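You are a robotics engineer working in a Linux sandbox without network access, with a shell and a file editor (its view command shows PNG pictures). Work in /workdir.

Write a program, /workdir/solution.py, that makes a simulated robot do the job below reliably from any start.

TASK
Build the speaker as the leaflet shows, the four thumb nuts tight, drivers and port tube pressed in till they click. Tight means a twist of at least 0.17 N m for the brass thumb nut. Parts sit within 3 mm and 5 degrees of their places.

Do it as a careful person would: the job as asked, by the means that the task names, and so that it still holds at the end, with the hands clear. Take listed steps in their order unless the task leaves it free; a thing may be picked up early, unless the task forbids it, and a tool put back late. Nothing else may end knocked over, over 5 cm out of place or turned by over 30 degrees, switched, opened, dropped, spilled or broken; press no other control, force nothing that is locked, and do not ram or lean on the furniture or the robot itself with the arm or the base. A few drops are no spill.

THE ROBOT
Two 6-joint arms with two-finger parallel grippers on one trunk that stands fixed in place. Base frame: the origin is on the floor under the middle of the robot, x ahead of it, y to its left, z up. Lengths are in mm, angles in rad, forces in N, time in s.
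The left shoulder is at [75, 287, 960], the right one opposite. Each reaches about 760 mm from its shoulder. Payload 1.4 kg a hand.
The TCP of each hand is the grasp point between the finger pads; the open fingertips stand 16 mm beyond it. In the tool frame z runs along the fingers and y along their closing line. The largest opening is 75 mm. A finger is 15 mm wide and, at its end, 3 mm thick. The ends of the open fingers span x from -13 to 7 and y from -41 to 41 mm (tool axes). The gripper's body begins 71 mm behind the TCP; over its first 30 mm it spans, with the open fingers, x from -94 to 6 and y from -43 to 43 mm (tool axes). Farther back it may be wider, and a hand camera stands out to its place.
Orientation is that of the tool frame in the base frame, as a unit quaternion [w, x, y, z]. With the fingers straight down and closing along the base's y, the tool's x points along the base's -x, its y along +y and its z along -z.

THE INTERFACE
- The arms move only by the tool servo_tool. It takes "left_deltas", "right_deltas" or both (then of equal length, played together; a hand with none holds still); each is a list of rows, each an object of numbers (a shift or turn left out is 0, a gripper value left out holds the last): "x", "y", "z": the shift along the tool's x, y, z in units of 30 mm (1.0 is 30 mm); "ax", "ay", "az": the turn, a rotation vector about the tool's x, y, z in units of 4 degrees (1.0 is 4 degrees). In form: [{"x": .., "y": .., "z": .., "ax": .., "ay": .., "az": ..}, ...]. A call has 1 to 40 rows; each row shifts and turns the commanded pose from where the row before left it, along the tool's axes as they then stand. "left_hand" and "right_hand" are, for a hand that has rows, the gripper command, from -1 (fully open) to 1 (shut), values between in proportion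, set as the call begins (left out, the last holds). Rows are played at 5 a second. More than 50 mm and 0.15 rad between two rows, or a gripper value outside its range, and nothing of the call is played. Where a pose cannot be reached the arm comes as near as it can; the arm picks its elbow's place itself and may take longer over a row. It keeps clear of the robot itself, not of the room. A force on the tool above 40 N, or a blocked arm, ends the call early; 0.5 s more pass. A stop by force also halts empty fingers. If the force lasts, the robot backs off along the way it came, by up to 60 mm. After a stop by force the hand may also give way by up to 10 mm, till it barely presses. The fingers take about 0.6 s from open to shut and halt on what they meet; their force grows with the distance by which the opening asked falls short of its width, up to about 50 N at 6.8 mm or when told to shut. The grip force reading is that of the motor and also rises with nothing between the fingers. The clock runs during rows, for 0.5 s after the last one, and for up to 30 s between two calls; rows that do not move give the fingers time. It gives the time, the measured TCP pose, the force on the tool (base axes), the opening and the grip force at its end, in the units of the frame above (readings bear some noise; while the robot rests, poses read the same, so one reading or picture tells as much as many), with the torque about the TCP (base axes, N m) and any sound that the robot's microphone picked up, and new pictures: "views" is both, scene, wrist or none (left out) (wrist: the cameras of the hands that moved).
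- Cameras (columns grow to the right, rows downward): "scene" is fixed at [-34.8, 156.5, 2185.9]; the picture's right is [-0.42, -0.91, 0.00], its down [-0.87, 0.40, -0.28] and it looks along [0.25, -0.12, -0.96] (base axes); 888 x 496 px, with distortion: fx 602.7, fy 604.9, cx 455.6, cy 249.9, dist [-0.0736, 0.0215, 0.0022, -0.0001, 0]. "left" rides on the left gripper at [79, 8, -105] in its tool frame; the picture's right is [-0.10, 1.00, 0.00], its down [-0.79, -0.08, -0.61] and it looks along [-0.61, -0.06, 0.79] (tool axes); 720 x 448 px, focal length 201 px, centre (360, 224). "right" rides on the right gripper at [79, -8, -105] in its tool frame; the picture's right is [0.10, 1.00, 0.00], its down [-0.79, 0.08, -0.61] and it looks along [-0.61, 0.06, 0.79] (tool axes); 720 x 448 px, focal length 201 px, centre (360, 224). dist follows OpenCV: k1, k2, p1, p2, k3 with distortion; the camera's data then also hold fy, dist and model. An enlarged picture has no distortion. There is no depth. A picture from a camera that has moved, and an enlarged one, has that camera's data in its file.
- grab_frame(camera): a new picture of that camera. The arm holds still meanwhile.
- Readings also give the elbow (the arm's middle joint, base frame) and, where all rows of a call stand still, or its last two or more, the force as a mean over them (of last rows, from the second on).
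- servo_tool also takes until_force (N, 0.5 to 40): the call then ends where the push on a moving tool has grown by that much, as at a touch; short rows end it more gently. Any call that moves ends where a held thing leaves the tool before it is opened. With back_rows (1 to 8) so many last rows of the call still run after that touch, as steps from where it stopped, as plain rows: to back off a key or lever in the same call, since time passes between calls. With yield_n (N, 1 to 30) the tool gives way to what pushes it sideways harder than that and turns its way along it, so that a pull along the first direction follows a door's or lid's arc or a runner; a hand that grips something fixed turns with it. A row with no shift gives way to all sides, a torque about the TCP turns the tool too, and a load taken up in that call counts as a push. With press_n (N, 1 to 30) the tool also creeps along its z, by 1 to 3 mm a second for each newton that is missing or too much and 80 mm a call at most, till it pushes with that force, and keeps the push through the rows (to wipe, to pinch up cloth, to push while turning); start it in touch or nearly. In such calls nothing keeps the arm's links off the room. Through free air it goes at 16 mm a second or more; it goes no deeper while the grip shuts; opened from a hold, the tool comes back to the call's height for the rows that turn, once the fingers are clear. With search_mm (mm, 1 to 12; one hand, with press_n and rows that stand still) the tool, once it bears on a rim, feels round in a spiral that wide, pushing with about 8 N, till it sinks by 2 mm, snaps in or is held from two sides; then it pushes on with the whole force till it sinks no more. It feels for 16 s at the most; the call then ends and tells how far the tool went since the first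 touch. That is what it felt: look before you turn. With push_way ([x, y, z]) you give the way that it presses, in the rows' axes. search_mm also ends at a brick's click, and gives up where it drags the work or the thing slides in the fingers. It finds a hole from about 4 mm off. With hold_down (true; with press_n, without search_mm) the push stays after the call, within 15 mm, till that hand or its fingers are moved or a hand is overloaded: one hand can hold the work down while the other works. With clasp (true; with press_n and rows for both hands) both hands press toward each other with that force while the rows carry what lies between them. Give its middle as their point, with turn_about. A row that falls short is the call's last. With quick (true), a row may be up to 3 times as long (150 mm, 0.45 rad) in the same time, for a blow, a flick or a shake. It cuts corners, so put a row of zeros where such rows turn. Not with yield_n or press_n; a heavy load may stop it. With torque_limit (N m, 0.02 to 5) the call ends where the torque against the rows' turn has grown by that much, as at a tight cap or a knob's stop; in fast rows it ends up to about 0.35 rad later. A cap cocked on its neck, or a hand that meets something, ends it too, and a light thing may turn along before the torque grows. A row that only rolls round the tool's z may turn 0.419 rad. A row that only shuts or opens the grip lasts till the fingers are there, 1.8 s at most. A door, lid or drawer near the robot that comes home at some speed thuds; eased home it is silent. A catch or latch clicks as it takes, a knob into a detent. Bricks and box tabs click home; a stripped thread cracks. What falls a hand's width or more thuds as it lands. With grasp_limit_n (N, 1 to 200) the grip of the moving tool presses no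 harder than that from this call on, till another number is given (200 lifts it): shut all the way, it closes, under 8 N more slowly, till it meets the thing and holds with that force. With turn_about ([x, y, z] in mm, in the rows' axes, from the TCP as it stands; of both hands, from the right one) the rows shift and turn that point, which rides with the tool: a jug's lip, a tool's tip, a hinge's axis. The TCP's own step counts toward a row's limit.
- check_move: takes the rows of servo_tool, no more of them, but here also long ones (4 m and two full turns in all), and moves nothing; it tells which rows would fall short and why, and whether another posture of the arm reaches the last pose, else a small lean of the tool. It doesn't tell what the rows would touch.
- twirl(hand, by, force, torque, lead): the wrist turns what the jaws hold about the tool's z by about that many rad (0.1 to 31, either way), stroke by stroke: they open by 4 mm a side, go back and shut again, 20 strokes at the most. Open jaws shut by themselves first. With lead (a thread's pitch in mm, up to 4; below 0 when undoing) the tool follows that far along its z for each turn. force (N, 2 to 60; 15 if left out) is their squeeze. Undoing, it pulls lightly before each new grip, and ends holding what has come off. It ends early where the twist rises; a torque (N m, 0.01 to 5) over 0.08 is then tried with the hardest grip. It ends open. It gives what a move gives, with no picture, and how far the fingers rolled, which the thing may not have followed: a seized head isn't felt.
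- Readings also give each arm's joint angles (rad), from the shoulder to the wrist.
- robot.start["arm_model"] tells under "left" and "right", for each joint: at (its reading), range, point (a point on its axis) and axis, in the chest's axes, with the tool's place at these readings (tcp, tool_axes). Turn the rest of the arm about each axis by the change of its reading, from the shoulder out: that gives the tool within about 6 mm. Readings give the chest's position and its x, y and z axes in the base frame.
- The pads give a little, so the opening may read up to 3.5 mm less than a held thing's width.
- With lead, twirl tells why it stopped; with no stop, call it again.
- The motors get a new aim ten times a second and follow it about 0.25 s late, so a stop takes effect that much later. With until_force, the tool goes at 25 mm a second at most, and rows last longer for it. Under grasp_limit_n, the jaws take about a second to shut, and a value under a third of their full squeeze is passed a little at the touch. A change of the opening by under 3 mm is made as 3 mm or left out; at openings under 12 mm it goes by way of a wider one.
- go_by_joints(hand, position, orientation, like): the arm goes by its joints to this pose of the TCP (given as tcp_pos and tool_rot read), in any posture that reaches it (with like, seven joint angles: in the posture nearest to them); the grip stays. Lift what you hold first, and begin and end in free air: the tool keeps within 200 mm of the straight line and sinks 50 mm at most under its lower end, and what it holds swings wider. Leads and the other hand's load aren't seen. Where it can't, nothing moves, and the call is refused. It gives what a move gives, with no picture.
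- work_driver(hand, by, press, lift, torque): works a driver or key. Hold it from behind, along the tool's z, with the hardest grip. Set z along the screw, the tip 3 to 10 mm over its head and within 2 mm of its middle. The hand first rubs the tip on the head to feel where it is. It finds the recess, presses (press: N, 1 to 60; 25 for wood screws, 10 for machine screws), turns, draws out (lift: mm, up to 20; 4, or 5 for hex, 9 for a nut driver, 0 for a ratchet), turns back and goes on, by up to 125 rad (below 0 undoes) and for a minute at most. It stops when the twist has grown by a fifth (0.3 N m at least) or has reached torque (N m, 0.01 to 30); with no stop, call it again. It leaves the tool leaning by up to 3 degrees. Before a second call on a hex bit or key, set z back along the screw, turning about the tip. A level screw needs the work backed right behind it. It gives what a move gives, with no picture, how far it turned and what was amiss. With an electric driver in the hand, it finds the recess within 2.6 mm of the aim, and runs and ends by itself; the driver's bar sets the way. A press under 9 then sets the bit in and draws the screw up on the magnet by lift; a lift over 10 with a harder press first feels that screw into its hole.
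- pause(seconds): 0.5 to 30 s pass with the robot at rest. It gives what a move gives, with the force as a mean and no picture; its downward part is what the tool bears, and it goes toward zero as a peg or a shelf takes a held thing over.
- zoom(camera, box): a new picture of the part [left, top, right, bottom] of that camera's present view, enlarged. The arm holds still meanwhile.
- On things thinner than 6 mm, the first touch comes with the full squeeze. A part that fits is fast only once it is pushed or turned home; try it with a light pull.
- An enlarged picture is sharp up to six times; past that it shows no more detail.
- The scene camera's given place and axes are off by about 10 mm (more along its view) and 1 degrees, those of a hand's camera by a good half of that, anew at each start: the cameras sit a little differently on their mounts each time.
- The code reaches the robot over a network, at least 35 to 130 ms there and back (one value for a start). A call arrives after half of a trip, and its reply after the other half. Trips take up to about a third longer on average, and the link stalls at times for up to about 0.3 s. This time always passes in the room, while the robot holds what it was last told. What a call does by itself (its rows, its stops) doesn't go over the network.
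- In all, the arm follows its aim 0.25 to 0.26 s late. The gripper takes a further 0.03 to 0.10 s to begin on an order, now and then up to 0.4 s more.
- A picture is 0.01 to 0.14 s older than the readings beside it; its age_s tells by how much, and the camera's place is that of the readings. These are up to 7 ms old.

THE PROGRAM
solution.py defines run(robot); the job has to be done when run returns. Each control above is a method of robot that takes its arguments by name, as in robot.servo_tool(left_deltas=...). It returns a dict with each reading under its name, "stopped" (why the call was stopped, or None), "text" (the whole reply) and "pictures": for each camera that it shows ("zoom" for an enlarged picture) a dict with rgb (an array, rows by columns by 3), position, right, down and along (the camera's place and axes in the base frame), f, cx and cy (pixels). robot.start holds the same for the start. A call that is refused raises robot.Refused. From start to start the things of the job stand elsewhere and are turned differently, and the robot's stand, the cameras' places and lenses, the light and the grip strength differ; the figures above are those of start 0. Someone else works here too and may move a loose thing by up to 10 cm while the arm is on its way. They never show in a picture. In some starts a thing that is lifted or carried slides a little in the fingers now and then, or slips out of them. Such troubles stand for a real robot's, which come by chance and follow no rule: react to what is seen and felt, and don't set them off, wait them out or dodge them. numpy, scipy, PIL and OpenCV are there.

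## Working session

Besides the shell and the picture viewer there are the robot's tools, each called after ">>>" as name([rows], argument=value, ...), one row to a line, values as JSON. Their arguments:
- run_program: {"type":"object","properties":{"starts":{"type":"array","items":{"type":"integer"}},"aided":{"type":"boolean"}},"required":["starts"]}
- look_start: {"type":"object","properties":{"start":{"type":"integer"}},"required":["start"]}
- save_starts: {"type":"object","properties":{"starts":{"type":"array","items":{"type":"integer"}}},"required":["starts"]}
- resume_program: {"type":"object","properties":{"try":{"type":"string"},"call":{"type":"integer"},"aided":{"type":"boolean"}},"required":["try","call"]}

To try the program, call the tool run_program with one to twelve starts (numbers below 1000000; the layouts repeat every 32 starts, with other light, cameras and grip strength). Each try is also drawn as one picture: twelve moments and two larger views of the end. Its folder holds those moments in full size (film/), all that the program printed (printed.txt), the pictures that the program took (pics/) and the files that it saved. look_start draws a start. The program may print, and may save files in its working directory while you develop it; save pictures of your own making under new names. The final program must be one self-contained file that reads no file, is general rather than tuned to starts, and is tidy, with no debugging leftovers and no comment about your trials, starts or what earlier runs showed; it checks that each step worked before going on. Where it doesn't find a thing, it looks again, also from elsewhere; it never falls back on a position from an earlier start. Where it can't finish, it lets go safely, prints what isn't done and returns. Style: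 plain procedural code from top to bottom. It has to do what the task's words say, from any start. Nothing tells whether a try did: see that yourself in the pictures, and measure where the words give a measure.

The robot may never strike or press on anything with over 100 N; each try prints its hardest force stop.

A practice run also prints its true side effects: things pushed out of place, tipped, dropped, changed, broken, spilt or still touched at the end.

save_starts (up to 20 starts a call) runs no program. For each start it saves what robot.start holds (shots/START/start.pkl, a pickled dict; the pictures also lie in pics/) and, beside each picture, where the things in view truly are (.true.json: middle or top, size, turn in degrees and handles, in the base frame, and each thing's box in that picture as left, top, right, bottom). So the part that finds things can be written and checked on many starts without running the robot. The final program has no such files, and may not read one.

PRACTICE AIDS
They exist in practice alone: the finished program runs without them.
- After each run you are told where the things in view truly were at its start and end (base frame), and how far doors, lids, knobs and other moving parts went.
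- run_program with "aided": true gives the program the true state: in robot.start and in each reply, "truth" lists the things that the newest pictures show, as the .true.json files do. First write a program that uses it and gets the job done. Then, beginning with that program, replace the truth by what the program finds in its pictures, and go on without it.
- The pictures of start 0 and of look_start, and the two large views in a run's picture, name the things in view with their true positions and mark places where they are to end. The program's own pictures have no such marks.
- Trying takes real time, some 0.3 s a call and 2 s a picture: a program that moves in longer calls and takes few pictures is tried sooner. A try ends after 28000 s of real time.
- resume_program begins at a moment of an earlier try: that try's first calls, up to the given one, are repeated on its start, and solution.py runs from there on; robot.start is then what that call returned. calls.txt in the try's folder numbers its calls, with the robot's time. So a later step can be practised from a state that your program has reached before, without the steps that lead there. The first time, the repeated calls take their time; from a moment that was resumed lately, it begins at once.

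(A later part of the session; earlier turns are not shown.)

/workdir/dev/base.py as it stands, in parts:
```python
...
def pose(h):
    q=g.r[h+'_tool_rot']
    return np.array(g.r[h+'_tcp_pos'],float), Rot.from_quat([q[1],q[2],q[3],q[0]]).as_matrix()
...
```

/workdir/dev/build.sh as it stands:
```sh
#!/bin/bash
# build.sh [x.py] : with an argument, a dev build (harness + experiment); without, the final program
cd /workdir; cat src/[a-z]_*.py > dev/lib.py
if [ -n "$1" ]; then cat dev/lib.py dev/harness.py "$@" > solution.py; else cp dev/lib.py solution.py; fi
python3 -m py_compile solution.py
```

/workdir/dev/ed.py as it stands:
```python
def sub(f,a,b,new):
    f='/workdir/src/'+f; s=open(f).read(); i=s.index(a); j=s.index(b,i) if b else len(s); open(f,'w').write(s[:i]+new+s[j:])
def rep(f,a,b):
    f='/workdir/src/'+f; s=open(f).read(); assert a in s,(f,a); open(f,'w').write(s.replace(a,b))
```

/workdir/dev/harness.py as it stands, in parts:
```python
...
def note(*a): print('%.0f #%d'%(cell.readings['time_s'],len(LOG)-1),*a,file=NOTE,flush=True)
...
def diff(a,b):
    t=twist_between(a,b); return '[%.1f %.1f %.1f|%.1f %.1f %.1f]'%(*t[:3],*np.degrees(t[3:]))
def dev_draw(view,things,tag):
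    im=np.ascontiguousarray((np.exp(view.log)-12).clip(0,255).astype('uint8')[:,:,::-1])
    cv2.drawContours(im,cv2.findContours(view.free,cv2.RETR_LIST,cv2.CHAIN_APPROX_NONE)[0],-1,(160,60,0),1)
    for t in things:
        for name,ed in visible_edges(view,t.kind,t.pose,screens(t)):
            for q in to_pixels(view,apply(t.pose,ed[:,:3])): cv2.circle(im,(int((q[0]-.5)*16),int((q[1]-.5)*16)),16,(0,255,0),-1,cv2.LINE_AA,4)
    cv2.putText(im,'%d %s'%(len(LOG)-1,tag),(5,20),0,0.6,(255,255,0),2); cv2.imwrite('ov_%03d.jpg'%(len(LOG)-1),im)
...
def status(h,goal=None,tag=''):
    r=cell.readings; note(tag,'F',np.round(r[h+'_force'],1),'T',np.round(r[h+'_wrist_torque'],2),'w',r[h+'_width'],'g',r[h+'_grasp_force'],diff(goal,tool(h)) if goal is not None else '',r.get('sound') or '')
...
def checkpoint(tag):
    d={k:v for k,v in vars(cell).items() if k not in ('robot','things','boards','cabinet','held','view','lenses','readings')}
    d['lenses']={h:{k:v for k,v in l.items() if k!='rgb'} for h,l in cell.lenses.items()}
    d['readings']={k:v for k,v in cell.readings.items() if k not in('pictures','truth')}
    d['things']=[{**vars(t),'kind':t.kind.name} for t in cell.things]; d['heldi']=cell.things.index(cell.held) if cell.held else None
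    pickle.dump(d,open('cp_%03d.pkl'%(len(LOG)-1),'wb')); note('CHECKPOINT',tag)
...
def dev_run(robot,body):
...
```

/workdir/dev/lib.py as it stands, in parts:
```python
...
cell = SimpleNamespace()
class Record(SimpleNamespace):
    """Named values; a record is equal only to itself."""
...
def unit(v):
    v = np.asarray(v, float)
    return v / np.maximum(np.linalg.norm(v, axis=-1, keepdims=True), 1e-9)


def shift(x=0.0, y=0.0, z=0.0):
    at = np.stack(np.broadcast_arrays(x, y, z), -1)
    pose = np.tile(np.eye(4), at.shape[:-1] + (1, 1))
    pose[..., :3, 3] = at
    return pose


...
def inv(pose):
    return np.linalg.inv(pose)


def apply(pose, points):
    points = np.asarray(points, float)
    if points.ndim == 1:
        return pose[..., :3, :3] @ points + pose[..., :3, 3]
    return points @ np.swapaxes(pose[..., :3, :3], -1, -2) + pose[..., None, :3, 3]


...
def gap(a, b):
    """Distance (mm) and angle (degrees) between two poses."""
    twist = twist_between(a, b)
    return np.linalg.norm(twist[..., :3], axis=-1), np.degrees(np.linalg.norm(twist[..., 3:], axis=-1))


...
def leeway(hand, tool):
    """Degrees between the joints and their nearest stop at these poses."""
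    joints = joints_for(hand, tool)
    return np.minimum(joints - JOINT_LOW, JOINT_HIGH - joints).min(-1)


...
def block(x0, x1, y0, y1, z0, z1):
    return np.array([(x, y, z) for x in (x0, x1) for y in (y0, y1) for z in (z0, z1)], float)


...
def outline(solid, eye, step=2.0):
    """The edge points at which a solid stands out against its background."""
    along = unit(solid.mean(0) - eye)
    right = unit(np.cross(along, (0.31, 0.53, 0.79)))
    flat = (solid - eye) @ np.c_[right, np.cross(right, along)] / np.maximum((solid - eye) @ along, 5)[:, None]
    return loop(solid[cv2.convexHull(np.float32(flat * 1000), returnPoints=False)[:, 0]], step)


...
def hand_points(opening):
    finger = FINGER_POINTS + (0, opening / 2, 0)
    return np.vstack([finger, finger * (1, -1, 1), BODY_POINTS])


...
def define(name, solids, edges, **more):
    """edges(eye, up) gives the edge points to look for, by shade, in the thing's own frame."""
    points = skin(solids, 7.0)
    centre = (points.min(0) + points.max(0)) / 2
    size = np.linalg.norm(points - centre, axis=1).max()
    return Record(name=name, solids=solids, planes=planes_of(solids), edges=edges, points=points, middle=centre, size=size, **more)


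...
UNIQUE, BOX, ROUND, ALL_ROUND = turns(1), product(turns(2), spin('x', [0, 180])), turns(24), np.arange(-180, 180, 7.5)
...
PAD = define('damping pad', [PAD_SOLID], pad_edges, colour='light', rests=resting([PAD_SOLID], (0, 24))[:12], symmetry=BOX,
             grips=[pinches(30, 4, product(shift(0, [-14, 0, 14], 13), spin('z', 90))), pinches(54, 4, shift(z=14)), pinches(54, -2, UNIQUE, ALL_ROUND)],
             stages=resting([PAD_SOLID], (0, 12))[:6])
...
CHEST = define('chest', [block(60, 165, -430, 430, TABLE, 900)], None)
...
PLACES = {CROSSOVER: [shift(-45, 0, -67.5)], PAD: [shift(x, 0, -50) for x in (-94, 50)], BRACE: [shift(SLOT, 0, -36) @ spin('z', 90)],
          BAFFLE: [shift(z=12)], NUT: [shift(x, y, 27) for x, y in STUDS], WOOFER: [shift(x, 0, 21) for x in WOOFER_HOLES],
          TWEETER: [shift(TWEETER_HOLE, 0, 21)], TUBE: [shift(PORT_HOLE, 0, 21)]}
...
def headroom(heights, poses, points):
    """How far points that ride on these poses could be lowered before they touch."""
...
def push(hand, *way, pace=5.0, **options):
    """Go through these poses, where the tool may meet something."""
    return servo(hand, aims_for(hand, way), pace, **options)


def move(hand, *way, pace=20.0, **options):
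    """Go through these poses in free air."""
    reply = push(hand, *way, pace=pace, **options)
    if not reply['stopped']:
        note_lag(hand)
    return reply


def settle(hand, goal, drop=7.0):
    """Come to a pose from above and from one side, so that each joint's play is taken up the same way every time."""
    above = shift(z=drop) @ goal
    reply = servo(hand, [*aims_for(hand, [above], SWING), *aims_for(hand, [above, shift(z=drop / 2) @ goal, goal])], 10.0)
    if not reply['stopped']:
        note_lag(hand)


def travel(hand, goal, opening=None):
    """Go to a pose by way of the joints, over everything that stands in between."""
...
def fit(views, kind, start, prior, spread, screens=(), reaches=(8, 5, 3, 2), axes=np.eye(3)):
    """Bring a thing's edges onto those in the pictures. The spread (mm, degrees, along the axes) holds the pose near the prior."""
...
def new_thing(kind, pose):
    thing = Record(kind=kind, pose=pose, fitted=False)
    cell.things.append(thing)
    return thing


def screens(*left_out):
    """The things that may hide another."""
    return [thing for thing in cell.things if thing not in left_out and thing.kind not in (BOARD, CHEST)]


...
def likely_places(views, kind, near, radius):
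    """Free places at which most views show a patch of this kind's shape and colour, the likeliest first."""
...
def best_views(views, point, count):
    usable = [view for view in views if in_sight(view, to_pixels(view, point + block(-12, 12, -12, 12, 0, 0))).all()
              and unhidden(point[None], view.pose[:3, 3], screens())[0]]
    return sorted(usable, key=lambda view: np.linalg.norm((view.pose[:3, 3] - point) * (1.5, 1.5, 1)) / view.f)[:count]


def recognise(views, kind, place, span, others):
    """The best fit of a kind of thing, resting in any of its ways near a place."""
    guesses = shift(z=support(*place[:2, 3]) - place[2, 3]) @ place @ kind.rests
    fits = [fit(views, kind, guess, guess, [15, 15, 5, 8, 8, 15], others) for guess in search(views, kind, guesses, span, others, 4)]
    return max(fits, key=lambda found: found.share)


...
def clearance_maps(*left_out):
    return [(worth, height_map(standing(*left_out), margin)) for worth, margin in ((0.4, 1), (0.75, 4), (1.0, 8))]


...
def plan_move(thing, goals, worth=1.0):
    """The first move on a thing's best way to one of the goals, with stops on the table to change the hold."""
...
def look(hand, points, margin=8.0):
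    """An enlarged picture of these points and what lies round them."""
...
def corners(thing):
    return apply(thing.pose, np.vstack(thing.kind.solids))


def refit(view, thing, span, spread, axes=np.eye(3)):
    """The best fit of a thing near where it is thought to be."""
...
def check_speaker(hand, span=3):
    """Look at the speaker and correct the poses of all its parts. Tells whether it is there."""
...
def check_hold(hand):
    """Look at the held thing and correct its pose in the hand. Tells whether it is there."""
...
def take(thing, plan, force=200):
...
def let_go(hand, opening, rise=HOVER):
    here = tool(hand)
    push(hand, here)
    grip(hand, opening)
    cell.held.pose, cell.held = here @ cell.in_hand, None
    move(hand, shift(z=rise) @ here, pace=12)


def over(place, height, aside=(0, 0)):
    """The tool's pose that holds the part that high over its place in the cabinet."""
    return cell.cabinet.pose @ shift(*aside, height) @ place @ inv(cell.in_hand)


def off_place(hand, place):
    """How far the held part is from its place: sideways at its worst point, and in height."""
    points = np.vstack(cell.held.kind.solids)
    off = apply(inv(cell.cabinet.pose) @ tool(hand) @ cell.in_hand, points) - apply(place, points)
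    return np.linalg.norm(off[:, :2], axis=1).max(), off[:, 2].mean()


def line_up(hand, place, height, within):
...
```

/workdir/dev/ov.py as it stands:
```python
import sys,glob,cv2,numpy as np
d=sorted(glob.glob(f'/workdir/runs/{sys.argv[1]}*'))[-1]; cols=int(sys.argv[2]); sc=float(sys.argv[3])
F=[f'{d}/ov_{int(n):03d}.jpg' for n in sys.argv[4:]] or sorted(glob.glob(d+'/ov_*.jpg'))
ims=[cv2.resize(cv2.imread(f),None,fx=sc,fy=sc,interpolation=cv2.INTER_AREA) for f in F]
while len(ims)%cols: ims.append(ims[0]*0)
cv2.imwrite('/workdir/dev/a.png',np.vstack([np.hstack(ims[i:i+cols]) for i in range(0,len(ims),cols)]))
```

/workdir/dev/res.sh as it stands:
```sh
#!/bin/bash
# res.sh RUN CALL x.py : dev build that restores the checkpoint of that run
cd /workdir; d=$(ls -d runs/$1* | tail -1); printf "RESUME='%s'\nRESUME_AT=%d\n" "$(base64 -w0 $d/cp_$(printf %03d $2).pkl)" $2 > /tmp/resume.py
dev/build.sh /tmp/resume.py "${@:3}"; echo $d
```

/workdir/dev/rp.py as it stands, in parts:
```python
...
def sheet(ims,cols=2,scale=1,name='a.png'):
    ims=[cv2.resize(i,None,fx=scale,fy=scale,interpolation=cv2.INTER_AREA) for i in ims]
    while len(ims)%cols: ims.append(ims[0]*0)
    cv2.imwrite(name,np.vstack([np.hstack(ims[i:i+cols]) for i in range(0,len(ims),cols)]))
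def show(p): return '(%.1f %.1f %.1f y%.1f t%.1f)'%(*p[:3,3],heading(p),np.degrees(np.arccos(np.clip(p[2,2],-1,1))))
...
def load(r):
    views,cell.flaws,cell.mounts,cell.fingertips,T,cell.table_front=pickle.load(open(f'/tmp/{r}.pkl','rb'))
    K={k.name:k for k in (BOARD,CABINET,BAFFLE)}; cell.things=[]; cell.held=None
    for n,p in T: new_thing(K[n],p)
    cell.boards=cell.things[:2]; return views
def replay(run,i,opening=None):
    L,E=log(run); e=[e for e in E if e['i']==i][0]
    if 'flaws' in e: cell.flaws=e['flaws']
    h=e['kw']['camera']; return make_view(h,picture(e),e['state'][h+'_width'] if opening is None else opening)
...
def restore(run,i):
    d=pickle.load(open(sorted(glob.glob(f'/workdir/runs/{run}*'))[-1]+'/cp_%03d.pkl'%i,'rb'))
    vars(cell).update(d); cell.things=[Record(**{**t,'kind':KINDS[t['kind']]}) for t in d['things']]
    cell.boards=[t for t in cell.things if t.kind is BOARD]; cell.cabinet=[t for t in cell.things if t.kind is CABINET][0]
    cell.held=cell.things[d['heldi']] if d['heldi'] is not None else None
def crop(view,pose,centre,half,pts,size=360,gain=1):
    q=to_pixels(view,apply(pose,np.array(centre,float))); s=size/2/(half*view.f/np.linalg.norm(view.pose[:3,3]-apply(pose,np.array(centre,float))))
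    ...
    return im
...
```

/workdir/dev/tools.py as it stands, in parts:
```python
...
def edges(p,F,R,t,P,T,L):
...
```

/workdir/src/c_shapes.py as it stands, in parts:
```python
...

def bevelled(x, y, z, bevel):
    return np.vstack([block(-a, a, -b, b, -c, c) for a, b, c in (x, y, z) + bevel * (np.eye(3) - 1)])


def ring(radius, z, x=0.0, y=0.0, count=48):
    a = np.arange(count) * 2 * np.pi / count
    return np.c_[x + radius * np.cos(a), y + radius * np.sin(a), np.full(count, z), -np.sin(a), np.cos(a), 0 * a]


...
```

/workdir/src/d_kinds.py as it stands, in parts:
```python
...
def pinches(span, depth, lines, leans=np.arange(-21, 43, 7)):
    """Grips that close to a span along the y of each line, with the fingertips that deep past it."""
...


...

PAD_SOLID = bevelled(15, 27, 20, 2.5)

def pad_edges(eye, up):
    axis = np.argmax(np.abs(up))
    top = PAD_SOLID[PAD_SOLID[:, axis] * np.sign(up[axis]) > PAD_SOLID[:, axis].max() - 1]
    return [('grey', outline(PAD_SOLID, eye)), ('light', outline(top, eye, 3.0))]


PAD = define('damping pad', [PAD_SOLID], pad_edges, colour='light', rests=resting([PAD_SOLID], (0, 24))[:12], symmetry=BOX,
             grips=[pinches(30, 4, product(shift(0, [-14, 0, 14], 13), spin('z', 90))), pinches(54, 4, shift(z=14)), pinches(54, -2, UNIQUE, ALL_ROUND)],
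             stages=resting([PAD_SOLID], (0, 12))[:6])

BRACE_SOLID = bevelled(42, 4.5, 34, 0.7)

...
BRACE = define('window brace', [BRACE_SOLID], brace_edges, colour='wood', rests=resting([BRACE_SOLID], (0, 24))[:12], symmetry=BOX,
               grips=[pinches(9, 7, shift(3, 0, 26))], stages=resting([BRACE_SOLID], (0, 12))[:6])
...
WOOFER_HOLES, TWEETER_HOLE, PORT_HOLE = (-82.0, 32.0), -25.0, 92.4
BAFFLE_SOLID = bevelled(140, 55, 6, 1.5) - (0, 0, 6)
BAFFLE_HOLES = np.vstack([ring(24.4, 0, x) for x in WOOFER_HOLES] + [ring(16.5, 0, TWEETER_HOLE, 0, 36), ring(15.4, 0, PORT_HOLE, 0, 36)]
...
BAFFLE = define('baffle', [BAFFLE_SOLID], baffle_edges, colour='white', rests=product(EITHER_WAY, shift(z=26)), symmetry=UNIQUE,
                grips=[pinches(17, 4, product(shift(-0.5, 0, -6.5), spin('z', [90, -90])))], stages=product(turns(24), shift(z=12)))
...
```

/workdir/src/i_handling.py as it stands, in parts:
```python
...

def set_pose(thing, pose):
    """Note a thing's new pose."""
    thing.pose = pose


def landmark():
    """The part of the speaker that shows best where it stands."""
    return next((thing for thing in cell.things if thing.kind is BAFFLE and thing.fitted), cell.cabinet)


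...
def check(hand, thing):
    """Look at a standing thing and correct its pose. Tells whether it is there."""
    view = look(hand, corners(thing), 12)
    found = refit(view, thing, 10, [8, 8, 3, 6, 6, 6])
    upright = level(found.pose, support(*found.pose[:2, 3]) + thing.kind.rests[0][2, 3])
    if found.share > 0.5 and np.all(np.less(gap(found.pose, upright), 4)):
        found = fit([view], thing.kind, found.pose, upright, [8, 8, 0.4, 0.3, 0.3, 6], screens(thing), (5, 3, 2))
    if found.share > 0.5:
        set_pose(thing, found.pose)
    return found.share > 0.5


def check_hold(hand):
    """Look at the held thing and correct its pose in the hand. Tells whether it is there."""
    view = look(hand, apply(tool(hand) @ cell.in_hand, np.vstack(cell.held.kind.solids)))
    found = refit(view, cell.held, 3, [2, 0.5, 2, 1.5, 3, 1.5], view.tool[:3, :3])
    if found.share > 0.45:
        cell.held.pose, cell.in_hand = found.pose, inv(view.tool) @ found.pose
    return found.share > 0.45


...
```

```bash
cd /workdir/dev && grep -n "def shade" -A5 lib.py; grep -n "def lookup" -A4 lib.py; grep -n "SHADES = " -A3 lib.py; ls -la lib.py ../src; python3 -c "
import numpy as np; print(np.atleast_3d(np.zeros((4,5))).shape)"
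```

```text
658:def shade(view, name, blur=1):
659-    if (name, blur) not in view.shades:
660-        view.shades[name, blur] = np.atleast_3d(cv2.GaussianBlur(view.log @ np.float32(SHADES[name]).T, (0, 0), blur))
661-    return view.shades[name, blur]
662-
663-
664:def lookup(image, pixels):
665-    x, y = (np.clip(pixels[..., k], 0, PICTURE[k] - 1).astype('int32') for k in (0, 1))
666-    return image[y, x]
667-
668-
619:SHADES = {'wood': [(1.5, 0, -1.0)], 'light': [(0.33, 0.34, 0.33)], 'dark': [(-0.33, -0.34, -0.33)], 'green': [(-1.0, 1.5, -0.5)],
620-          'white': [(0, 0.3, 0.7)], 'orange': [(1.2, -0.7, -0.5)], 'yellow': [(0.3, 0.4, -0.7)], 'red': [(0.9, -0.9, 0)],
621-          'lemon': [(-0.3, 1.0, -0.7)], 'grey': [(0.1, -1.0, 1.0), (0.2, 0.2, 0.2), (-0.2, -0.2, -0.2)]}
622-PICTURE = np.array([720, 448])
-rw-r--r-- 1 agent agent 56303 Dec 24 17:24 lib.py

../src:
total 84
drwxr-xr-x 2 agent agent  4096 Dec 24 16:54 .
drwxr-xr-x 9 agent agent  4096 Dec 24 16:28 ..
-rw-r--r-- 1 agent agent  2826 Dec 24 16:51 a_geometry.py
-rw-r--r-- 1 agent agent  3783 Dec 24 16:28 b_kinematics.py
-rw-r--r-- 1 agent agent  4944 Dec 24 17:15 c_shapes.py
-rw-r--r-- 1 agent agent  9663 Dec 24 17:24 d_kinds.py
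-rw-r--r-- 1 agent agent  5500 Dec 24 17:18 e_moving.py
-rw-r--r-- 1 agent agent  8204 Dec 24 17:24 f_seeing.py
-rw-r--r-- 1 agent agent 12175 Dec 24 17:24 g_survey.py
-rw-r--r-- 1 agent agent  4443 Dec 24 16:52 h_planning.py
-rw-r--r-- 1 agent agent  4765 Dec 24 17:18 i_handling.py
(4, 5, 1)
```

```bash
cd /workdir/dev && sed -i "s/    cell.boards=cell.things\[:2\]; return views/    for v in views: v.shades={}\n    cell.boards=cell.things[:2]; return views/" rp.py && python3 - <<'E'
from rp import *
views=load('017'); new_thing(CHEST,np.eye(4))
left=cell.boards[0].pose[:3,3]
for place in likely_places(views,PAD,left,340)[:6]:
    close=best_views(views,place[:3,3],3)
    f=recognise(close,PAD,place,min(0.4*PAD.size+4,24),screens()); print(show(place),show(f.pose),'%.2f'%f.share,[ '%.2f'%fit([v],PAD,f.pose,f.pose,[1]*6,screens(),(3,2)).share for v in close])
restore('017',69); v=replay('017',69); f=refit(v,cell.held,3,[2,.5,2,1.5,3,1.5]); print(f.share)
restore('017',57)
t=[t for t in cell.things if t.kind is PAD][0]
for pl in PLACES[PAD]:
    p=plan_move(t,(cell.cabinet.pose@pl)[None]); print(p.hand,p.span,p.merit,p.final,show(p.goal@p.grasp))
E
```

```text
(310.0 316.0 780.0 y0.0 t0.0) (308.3 316.5 768.2 y80.2 t3.0) 0.71 ['0.54', '0.76', '0.75']
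(310.0 244.0 780.0 y0.0 t0.0) (310.6 243.4 768.9 y1.5 t1.7) 0.69 ['0.68', '0.69', '0.64']
(710.0 144.0 780.0 y0.0 t0.0) (709.1 136.3 763.8 y0.4 t5.9) 0.28 ['0.34', '0.26', '0.25']
(622.0 92.0 780.0 y0.0 t0.0) (637.4 88.6 753.4 y-10.8 t4.5) 0.36 ['0.33', '0.35', '0.37']
(638.0 148.0 780.0 y0.0 t0.0) (643.9 144.7 765.8 y-0.5 t7.8) 0.36 ['0.35', '0.31', '0.40']
(266.0 108.0 780.0 y0.0 t0.0) (261.5 91.3 759.9 y90.1 t4.6) 0.23 ['0.27', '0.16', '0.24']
0.48877133741089296
left 30 0.1309272655344579 False (258.6 -58.2 784.9 y90.0 t173.0)
left 30 0.6504869935347973 True (384.4 -70.6 800.0 y-167.0 t166.3)
```

```bash
cd /workdir/dev && python3 - <<'E'
from ed import *
rep('d_kinds.py',"shift(0, [-14, 0, 14], 13)","shift(0, [-14, 0, 14], 15)")
E
cd .. && dev/build.sh dev/x2.py && cd dev && python3 - <<'E'
from rp import *
restore('017',57)
t=[t for t in cell.things if t.kind is PAD][0]
for z in (0,3,5,7):
  for pl in PLACES[PAD]:
    p=plan_move(t,(shift(z=z)@cell.cabinet.pose@pl)[None]); print(z,p.hand,p.span,p.merit,p.final,show(p.goal@p.grasp),show(p.grasp))
E
```

```text
0 left 30 0.13090189737059518 False (258.6 -58.2 786.9 y90.0 t173.0) (-0.0 12.5 26.9 y-90.0 t173.0)
0 left 30 0.640493221971755 True (384.4 -70.6 802.0 y-167.0 t166.3) (-0.0 -2.9 26.6 y-90.0 t166.0)
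3 left 30 0.15259218951631467 False (258.6 -58.2 786.9 y90.0 t173.0) (-0.0 12.5 26.9 y-90.0 t173.0)
3 left 30 0.6243758811107295 True (396.7 -67.8 804.5 y-167.1 t159.3) (-0.0 9.7 26.2 y-90.0 t159.0)
5 left 54 0.38785172608852275 True (354.9 70.4 806.6 y103.0 t179.7) (-0.0 0.0 26.0 y180.0 t180.0)
5 left 30 0.6200781445888018 True (396.7 -67.8 806.5 y-167.1 t159.3) (-0.0 9.7 26.2 y-90.0 t159.0)
7 left 54 0.38760379984423243 True (354.9 70.4 808.6 y103.0 t179.7) (-0.0 0.0 26.0 y180.0 t180.0)
7 left 30 0.6154679799190046 True (396.7 -67.8 808.5 y-167.1 t159.3) (-0.0 9.7 26.2 y-90.0 t159.0)
```

```bash
cd /workdir/dev && python3 - <<'E'
from rp import *
restore('017',57)
t=[t for t in cell.things if t.kind is PAD][0]
maps=clearance_maps(t)
g=(shift(z=4)@cell.cabinet.pose@PLACES[PAD][0])
span,G=PAD.grips[0]
for s in PAD.symmetry[[0,2]]:
    T=g@s@G
    print(np.round(headroom(maps[0][1],T,hand_points(34)).reshape(3,-1)))
    print(np.round(headroom(maps[1][1],T,hand_points(34)).reshape(3,-1)))
    print(np.round(leeway('left',T).reshape(3,-1)))
E
```

```text
[[-37. -29. -21.  -9.   0.   4. -10. -27. -30. -33.]
 [-42. -30. -27. -22. -15.  -3.  10.   0.  -9. -22.]
 [-35. -33. -29. -26. -18. -23. -10.   2.   3.  -9.]]
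[[-38. -31. -23. -13.  -3.  -7. -22. -27. -35. -42.]
 [-44. -38. -32. -24. -19.  -8.  -1.  -5. -17. -25.]
 [-43. -39. -36. -32. -29. -26. -21.  -7.  -6. -10.]]
[[21. 29. 36. 43. 50. 56. 62. 57. 53. 49.]
 [19. 27. 35. 42. 49. 55. 62. 59. 54. 50.]
 [16. 25. 33. 40. 48. 55. 61. 61. 56. 51.]]
[[-37. -29. -21.  -9.   0.   1. -12. -25. -30. -33.]
 [-42. -30. -28. -22. -15.  -3.   9.   0.  -9. -22.]
 [-35. -33. -29. -26. -26. -23. -10.   2.   3.  -8.]]
[[-38. -31. -23. -13.  -3. -10. -20. -27. -35. -42.]
 [-44. -38. -34. -26. -17.  -8.   1.  -5. -17. -27.]
 [-46. -39. -36. -32. -29. -26. -21.  -7.  -7. -10.]]
[[ -1.  -3.  -5.  -8. -11. -14. -18. -22. -26. -30.]
 [  2.  -1.  -3.  -6.  -9. -13. -16. -20. -25. -29.]
 [  4.   2.  -1.  -4.  -7. -11. -15. -19. -23. -28.]]
```

```bash
cd /workdir/dev && python3 - <<'E'
from ed import *
rep('d_kinds.py',"pinches(54, 4, shift(z=14))","pinches(54, 4, shift(z=16))")
E
cat > x3.py <<'E'
def put(kind,place,force,clear,entry,within=0.6,drop=0):
    c=cell.cabinet; t=[t for t in cell.things if t.kind is kind and not t.fitted][0]
    p=plan_move(t,(shift(z=drop)@c.pose@place)[None]); h=p.hand; note('PLAN',kind.name,h,p.span,'%.2f'%p.merit,p.final,show(p.goal@p.grasp))
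    assert p.final
    place=inv(c.pose)@shift(z=-drop)@p.goal
    ok=take(t,p,force); status(h,tag='taken %s'%ok); note('inhand',diff(inv(p.grasp),cell.in_hand))
    travel(h,over(place,clear+20)); check_speaker(h,8)
    settle(h,over(place,clear+5))
    if clear>entry+10: move(h,over(place,entry+12),pace=8)
    check_hold(h); checkpoint('before '+kind.name)
    for k in range(6):
        line_up(h,place,entry+2.5,within)
        push(h,over(place,entry-5),pace=2.5); z=off_place(h,place)[1]
        if z<entry-2.5: note('IN'); break
    push(h,over(place,drop or -3),pace=4); off_place(h,place); check_hold(h)
    let_go(h,p.span+4,clear+10); t.pose=c.pose@place; t.fitted=True; check_speaker(h)
    v=look(h,corners(t)); f=refit(v,t,4,[4,4,4,4,4,4]); dev_draw(v,[Record(kind=kind,pose=f.pose)],'final'); checkpoint('done '+kind.name)
def body():
    new_thing(PAD,shift(310.6,243.4,768.5))
    for pl in PLACES[PAD]: put(PAD,pl,8,72,10,1.0,5)
    put(BRACE,PLACES[BRACE][0],200,72,68)
    put(BAFFLE,PLACES[BAFFLE][0],200,28,24.5,0.8)
def run(robot): dev_run(robot,body)
E
cd .. && dev/res.sh 017 57 dev/x3.py
```

```text
runs/017_start17
```

>>> resume_program(try="runs/017_start17", call=57)

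```text
start 17: the program ran to its end; ended at 143 s after 6 calls; force stops 0; side effects: none; picture: runs/018_start17/film.png
truly, at the start (base frame, mm): speaker cabinet middle [379.0, -23.0, 794.0], turned -79.0 degrees; crossover middle [402.0, 231.0, 768.0], turned -119.0 degrees; window brace middle [401.0, 381.0, 782.0], turned -90.0 degrees; damping pad middle [320.0, 309.0, 768.0], turned -102.0 degrees; damping pad middle [320.0, 236.0, 768.0], turned 0.0 degrees; speaker baffle middle [518.0, 295.0, 768.0], turned -90.0 degrees; woofer middle [554.0, -257.0, 768.0], turned 34.0 degrees; woofer middle [505.0, -367.0, 768.0], turned -102.0 degrees; tweeter middle [456.0, -297.0, 761.0], turned -86.0 degrees; port tube middle [358.0, -393.0, 765.0], turned -8.0 degrees; brass thumb nut middle [533.0, -150.0, 747.0], turned 40.0 degrees; brass thumb nut middle [367.0, -278.0, 755.0], turned -13.0 degrees; brass thumb nut middle [300.0, -290.0, 755.0], turned 170.0 degrees; brass thumb nut middle [574.0, -443.0, 755.0], turned 83.0 degrees; cabinet parts board middle [430.0, 295.0, 753.0], turned -90.0 degrees; purple plug middle [552.0, 464.0, 747.0], turned -90.0 degrees
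truly, at the end (base frame, mm): speaker cabinet middle [379.0, -23.0, 794.0], turned -79.0 degrees; crossover middle [371.0, 12.0, 769.0], turned -78.0 degrees; window brace middle [401.0, 381.0, 782.0], turned -90.0 degrees; damping pad middle [320.0, 309.0, 768.0], turned -102.0 degrees; damping pad middle [320.0, 236.0, 768.0], turned 0.0 degrees; speaker baffle middle [518.0, 295.0, 768.0], turned -90.0 degrees; woofer middle [554.0, -257.0, 768.0], turned 34.0 degrees; woofer middle [505.0, -367.0, 768.0], turned -102.0 degrees; tweeter middle [456.0, -297.0, 761.0], turned -86.0 degrees; port tube middle [358.0, -393.0, 765.0], turned -8.0 degrees; brass thumb nut middle [533.0, -150.0, 747.0], turned 40.0 degrees; brass thumb nut middle [367.0, -278.0, 755.0], turned -13.0 degrees; brass thumb nut middle [300.0, -290.0, 755.0], turned 170.0 degrees; brass thumb nut middle [574.0, -443.0, 755.0], turned 83.0 degrees; cabinet parts board middle [430.0, 295.0, 753.0], turned -90.0 degrees; speaker leaflet middle [750.0, -48.0, 873.0], turned -86.0 degrees
Traceback (most recent call last):
  File "solution.py", line 1279, in dev_run
    body()
    ~~~~^^
  File "solution.py", line 1303, in body
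    for pl in PLACES[PAD]: put(PAD,pl,8,72,10,1.0,5)
                           ~~~^^^^^^^^^^^^^^^^^^^^^^
  File "solution.py", line 1293, in put
    check_hold(h); checkpoint('before '+kind.name)
    ~~~~~~~~~~^^^
  File "solution.py", line 1253, in g
    r=fn(*a,**k); ts=[t for t in (*a,cell.held,landmark() if name=='check_speaker' else None) if isinstance(t,Record) and hasattr(t,'pose')]
  File "solution.py", line 1166, in check_hold
    view = look(hand, apply(tool(hand) @ cell.in_hand, np.vstack(cell.held.kind.solids)))
                                                                 ^^^^^^^^^^^^^^
AttributeError: 'NoneType' object has no attribute 'kind'
```

```bash
cd /workdir && cat runs/018*/note.txt | cut -c1-200; python3 dev/ov.py 018 2 0.7 59
```

```text
126 #57 PLAN damping pad left 54 0.39 True (354.9 70.4 808.6 y103.0 t0.3)
132 #59 refit damping pad 0.66 n116 [-2.0 0.8 -3.6|-1.3 1.1 -0.2]
132 #59 taken False F [ 0.6 -0.3  0.7] T [-0.01  0.02  0.  ] w 67.7 g 0.1  
132 #59 inhand [5.8 -0.1 -0.2|-0.5 14.1 -0.6]
138 #61 refit cabinet 0.81 n500 [-0.9 -1.2 -0.7|-0.0 -0.1 -0.2]
```

View /workdir/dev/a.png

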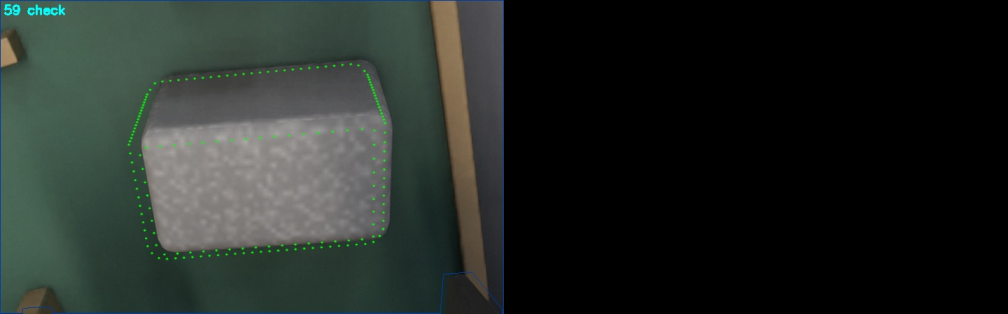

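```bash
cd /workdir/dev && python3 - <<'E'
from rp import *
import lib
restore('017',57)
t=[t for t in cell.things if t.kind is PAD][0]
V=[replay('017',59),replay('018',59)]
def rounded(x,y,z,r):
    d=np.array([(np.cos(a)*np.cos(b),np.sin(a)*np.cos(b),np.sin(b)) for a in np.radians([0,30,60,90]) for b in np.radians([0,30,60,90])])
    return np.vstack([(np.array([x,y,z])-r+r*d)*s for s in block(-1,1,-1,1,-1,1)])
ims=[]
for r in (2,3,4,5):
    S=rounded(15,27,20,r)
    K=define('p',[S],lambda eye,up:[('grey',outline(S,eye))],symmetry=BOX)
    out=''
    for v in V:
        f=fit([v],K,shift(-1.5,.5,-3)@t.pose,t.pose,[8]*6,(),(8,5,3,2,2)); out+=' %.2f %s'%(f.share,show(f.pose))
        if r==3: ims.append(crop(v,f.pose,(0,0,5),42,outline(S,apply(inv(f.pose),v.pose[:3,3]),1.5),450))
    print(r,out)
sheet(ims,2)
E
```

```text
2  0.80 (307.6 316.7 764.1 y79.8 t0.4) 0.72 (306.3 318.1 762.8 y80.0 t1.0)
3  0.85 (306.7 316.9 766.1 y80.0 t0.1) 0.84 (306.2 317.3 764.8 y80.0 t0.6)
4  0.88 (305.9 317.0 767.9 y80.1 t0.1) 0.87 (306.1 316.5 766.8 y80.1 t0.4)
5  0.85 (305.1 317.3 769.6 y80.2 t0.2) 0.81 (305.9 315.7 768.8 y80.0 t0.6)
```

View /workdir/dev/a.png

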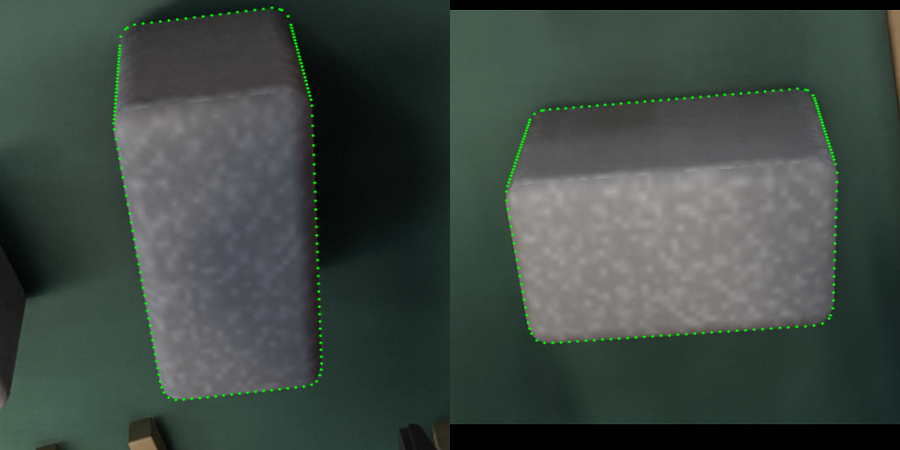

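```bash
cd /workdir/dev && python3 - <<'E'
from ed import *
sub('c_shapes.py','def bevelled','def ring','''def rounded(x, y, z, radius):
    """A block about the origin with rounded edges."""
    bulge = radius * (unit(block(0, 1, 0, 1, 0, 1)[1:]) - 1)
    return np.vstack([((x, y, z) + bulge) * signs for signs in block(-1, 1, -1, 1, -1, 1)])


''')
rep('d_kinds.py','bevelled(15, 27, 20, 2.5)','rounded(15, 27, 20, 4)')
rep('d_kinds.py','.max() - 1]','.max() - 1.8]')
rep('d_kinds.py','bevelled(42, 4.5, 34, 0.7)','rounded(42, 4.5, 34, 1.2)')
rep('d_kinds.py','bevelled(140, 55, 6, 1.5)','rounded(140, 55, 6, 2.5)')
sub('i_handling.py',"    if found.share > 0.5 and np.all","def check_hold",'''    if found.share < 0.5:
        return False
    if np.all(np.less(gap(found.pose, upright), 5)):
        found = fit([view], thing.kind, found.pose, upright, [8, 8, 1, 0.4, 0.4, 6], screens(thing), (8, 5, 3, 2))
    thing.pose = found.pose
    return True


''')
sub('i_handling.py',"def set_pose","def landmark","")
E
cd .. && dev/res.sh 017 57 dev/x3.py
```

```text
runs/017_start17
```

>>> resume_program(try="runs/017_start17", call=57)

```text
start 17: the program ran to its end; ended at 323 s after 160 calls; force stops 0; side effects: none; picture: runs/019_start17/film.png
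truly, at the start (base frame, mm): speaker cabinet middle [379.0, -23.0, 794.0], turned -79.0 degrees; crossover middle [402.0, 231.0, 768.0], turned -119.0 degrees; window brace middle [401.0, 381.0, 782.0], turned -90.0 degrees; damping pad middle [320.0, 309.0, 768.0], turned -102.0 degrees; damping pad middle [320.0, 236.0, 768.0], turned 0.0 degrees; speaker baffle middle [518.0, 295.0, 768.0], turned -90.0 degrees; woofer middle [554.0, -257.0, 768.0], turned 34.0 degrees; woofer middle [505.0, -367.0, 768.0], turned -102.0 degrees; tweeter middle [456.0, -297.0, 761.0], turned -86.0 degrees; port tube middle [358.0, -393.0, 765.0], turned -8.0 degrees; brass thumb nut middle [533.0, -150.0, 747.0], turned 40.0 degrees; brass thumb nut middle [367.0, -278.0, 755.0], turned -13.0 degrees; brass thumb nut middle [300.0, -290.0, 755.0], turned 170.0 degrees; brass thumb nut middle [574.0, -443.0, 755.0], turned 83.0 degrees; cabinet parts board middle [430.0, 295.0, 753.0], turned -90.0 degrees; purple plug middle [552.0, 464.0, 747.0], turned -90.0 degrees
truly, at the end (base frame, mm): speaker cabinet middle [379.0, -23.0, 794.0], turned -79.0 degrees; crossover middle [371.0, 12.0, 769.0], turned -79.0 degrees; window brace middle [378.0, -52.0, 830.0], turned -140.0 degrees; damping pad middle [361.0, 60.0, 775.0], turned 102.0 degrees; damping pad middle [390.0, -79.0, 775.0], turned 100.0 degrees; speaker baffle middle [381.0, -31.0, 839.0], turned -78.0 degrees; woofer middle [554.0, -257.0, 768.0], turned 34.0 degrees; woofer middle [505.0, -367.0, 768.0], turned -102.0 degrees; tweeter middle [456.0, -297.0, 761.0], turned -86.0 degrees; port tube middle [358.0, -393.0, 765.0], turned -8.0 degrees; brass thumb nut middle [533.0, -150.0, 747.0], turned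 40.0 degrees; brass thumb nut middle [367.0, -278.0, 755.0], turned -13.0 degrees; brass thumb nut middle [300.0, -290.0, 755.0], turned 170.0 degrees; brass thumb nut middle [574.0, -443.0, 755.0], turned 83.0 degrees; cabinet parts board middle [430.0, 295.0, 753.0], turned -90.0 degrees; driver parts board middle [445.0, -362.0, 746.0], turned -90.0 degrees
```

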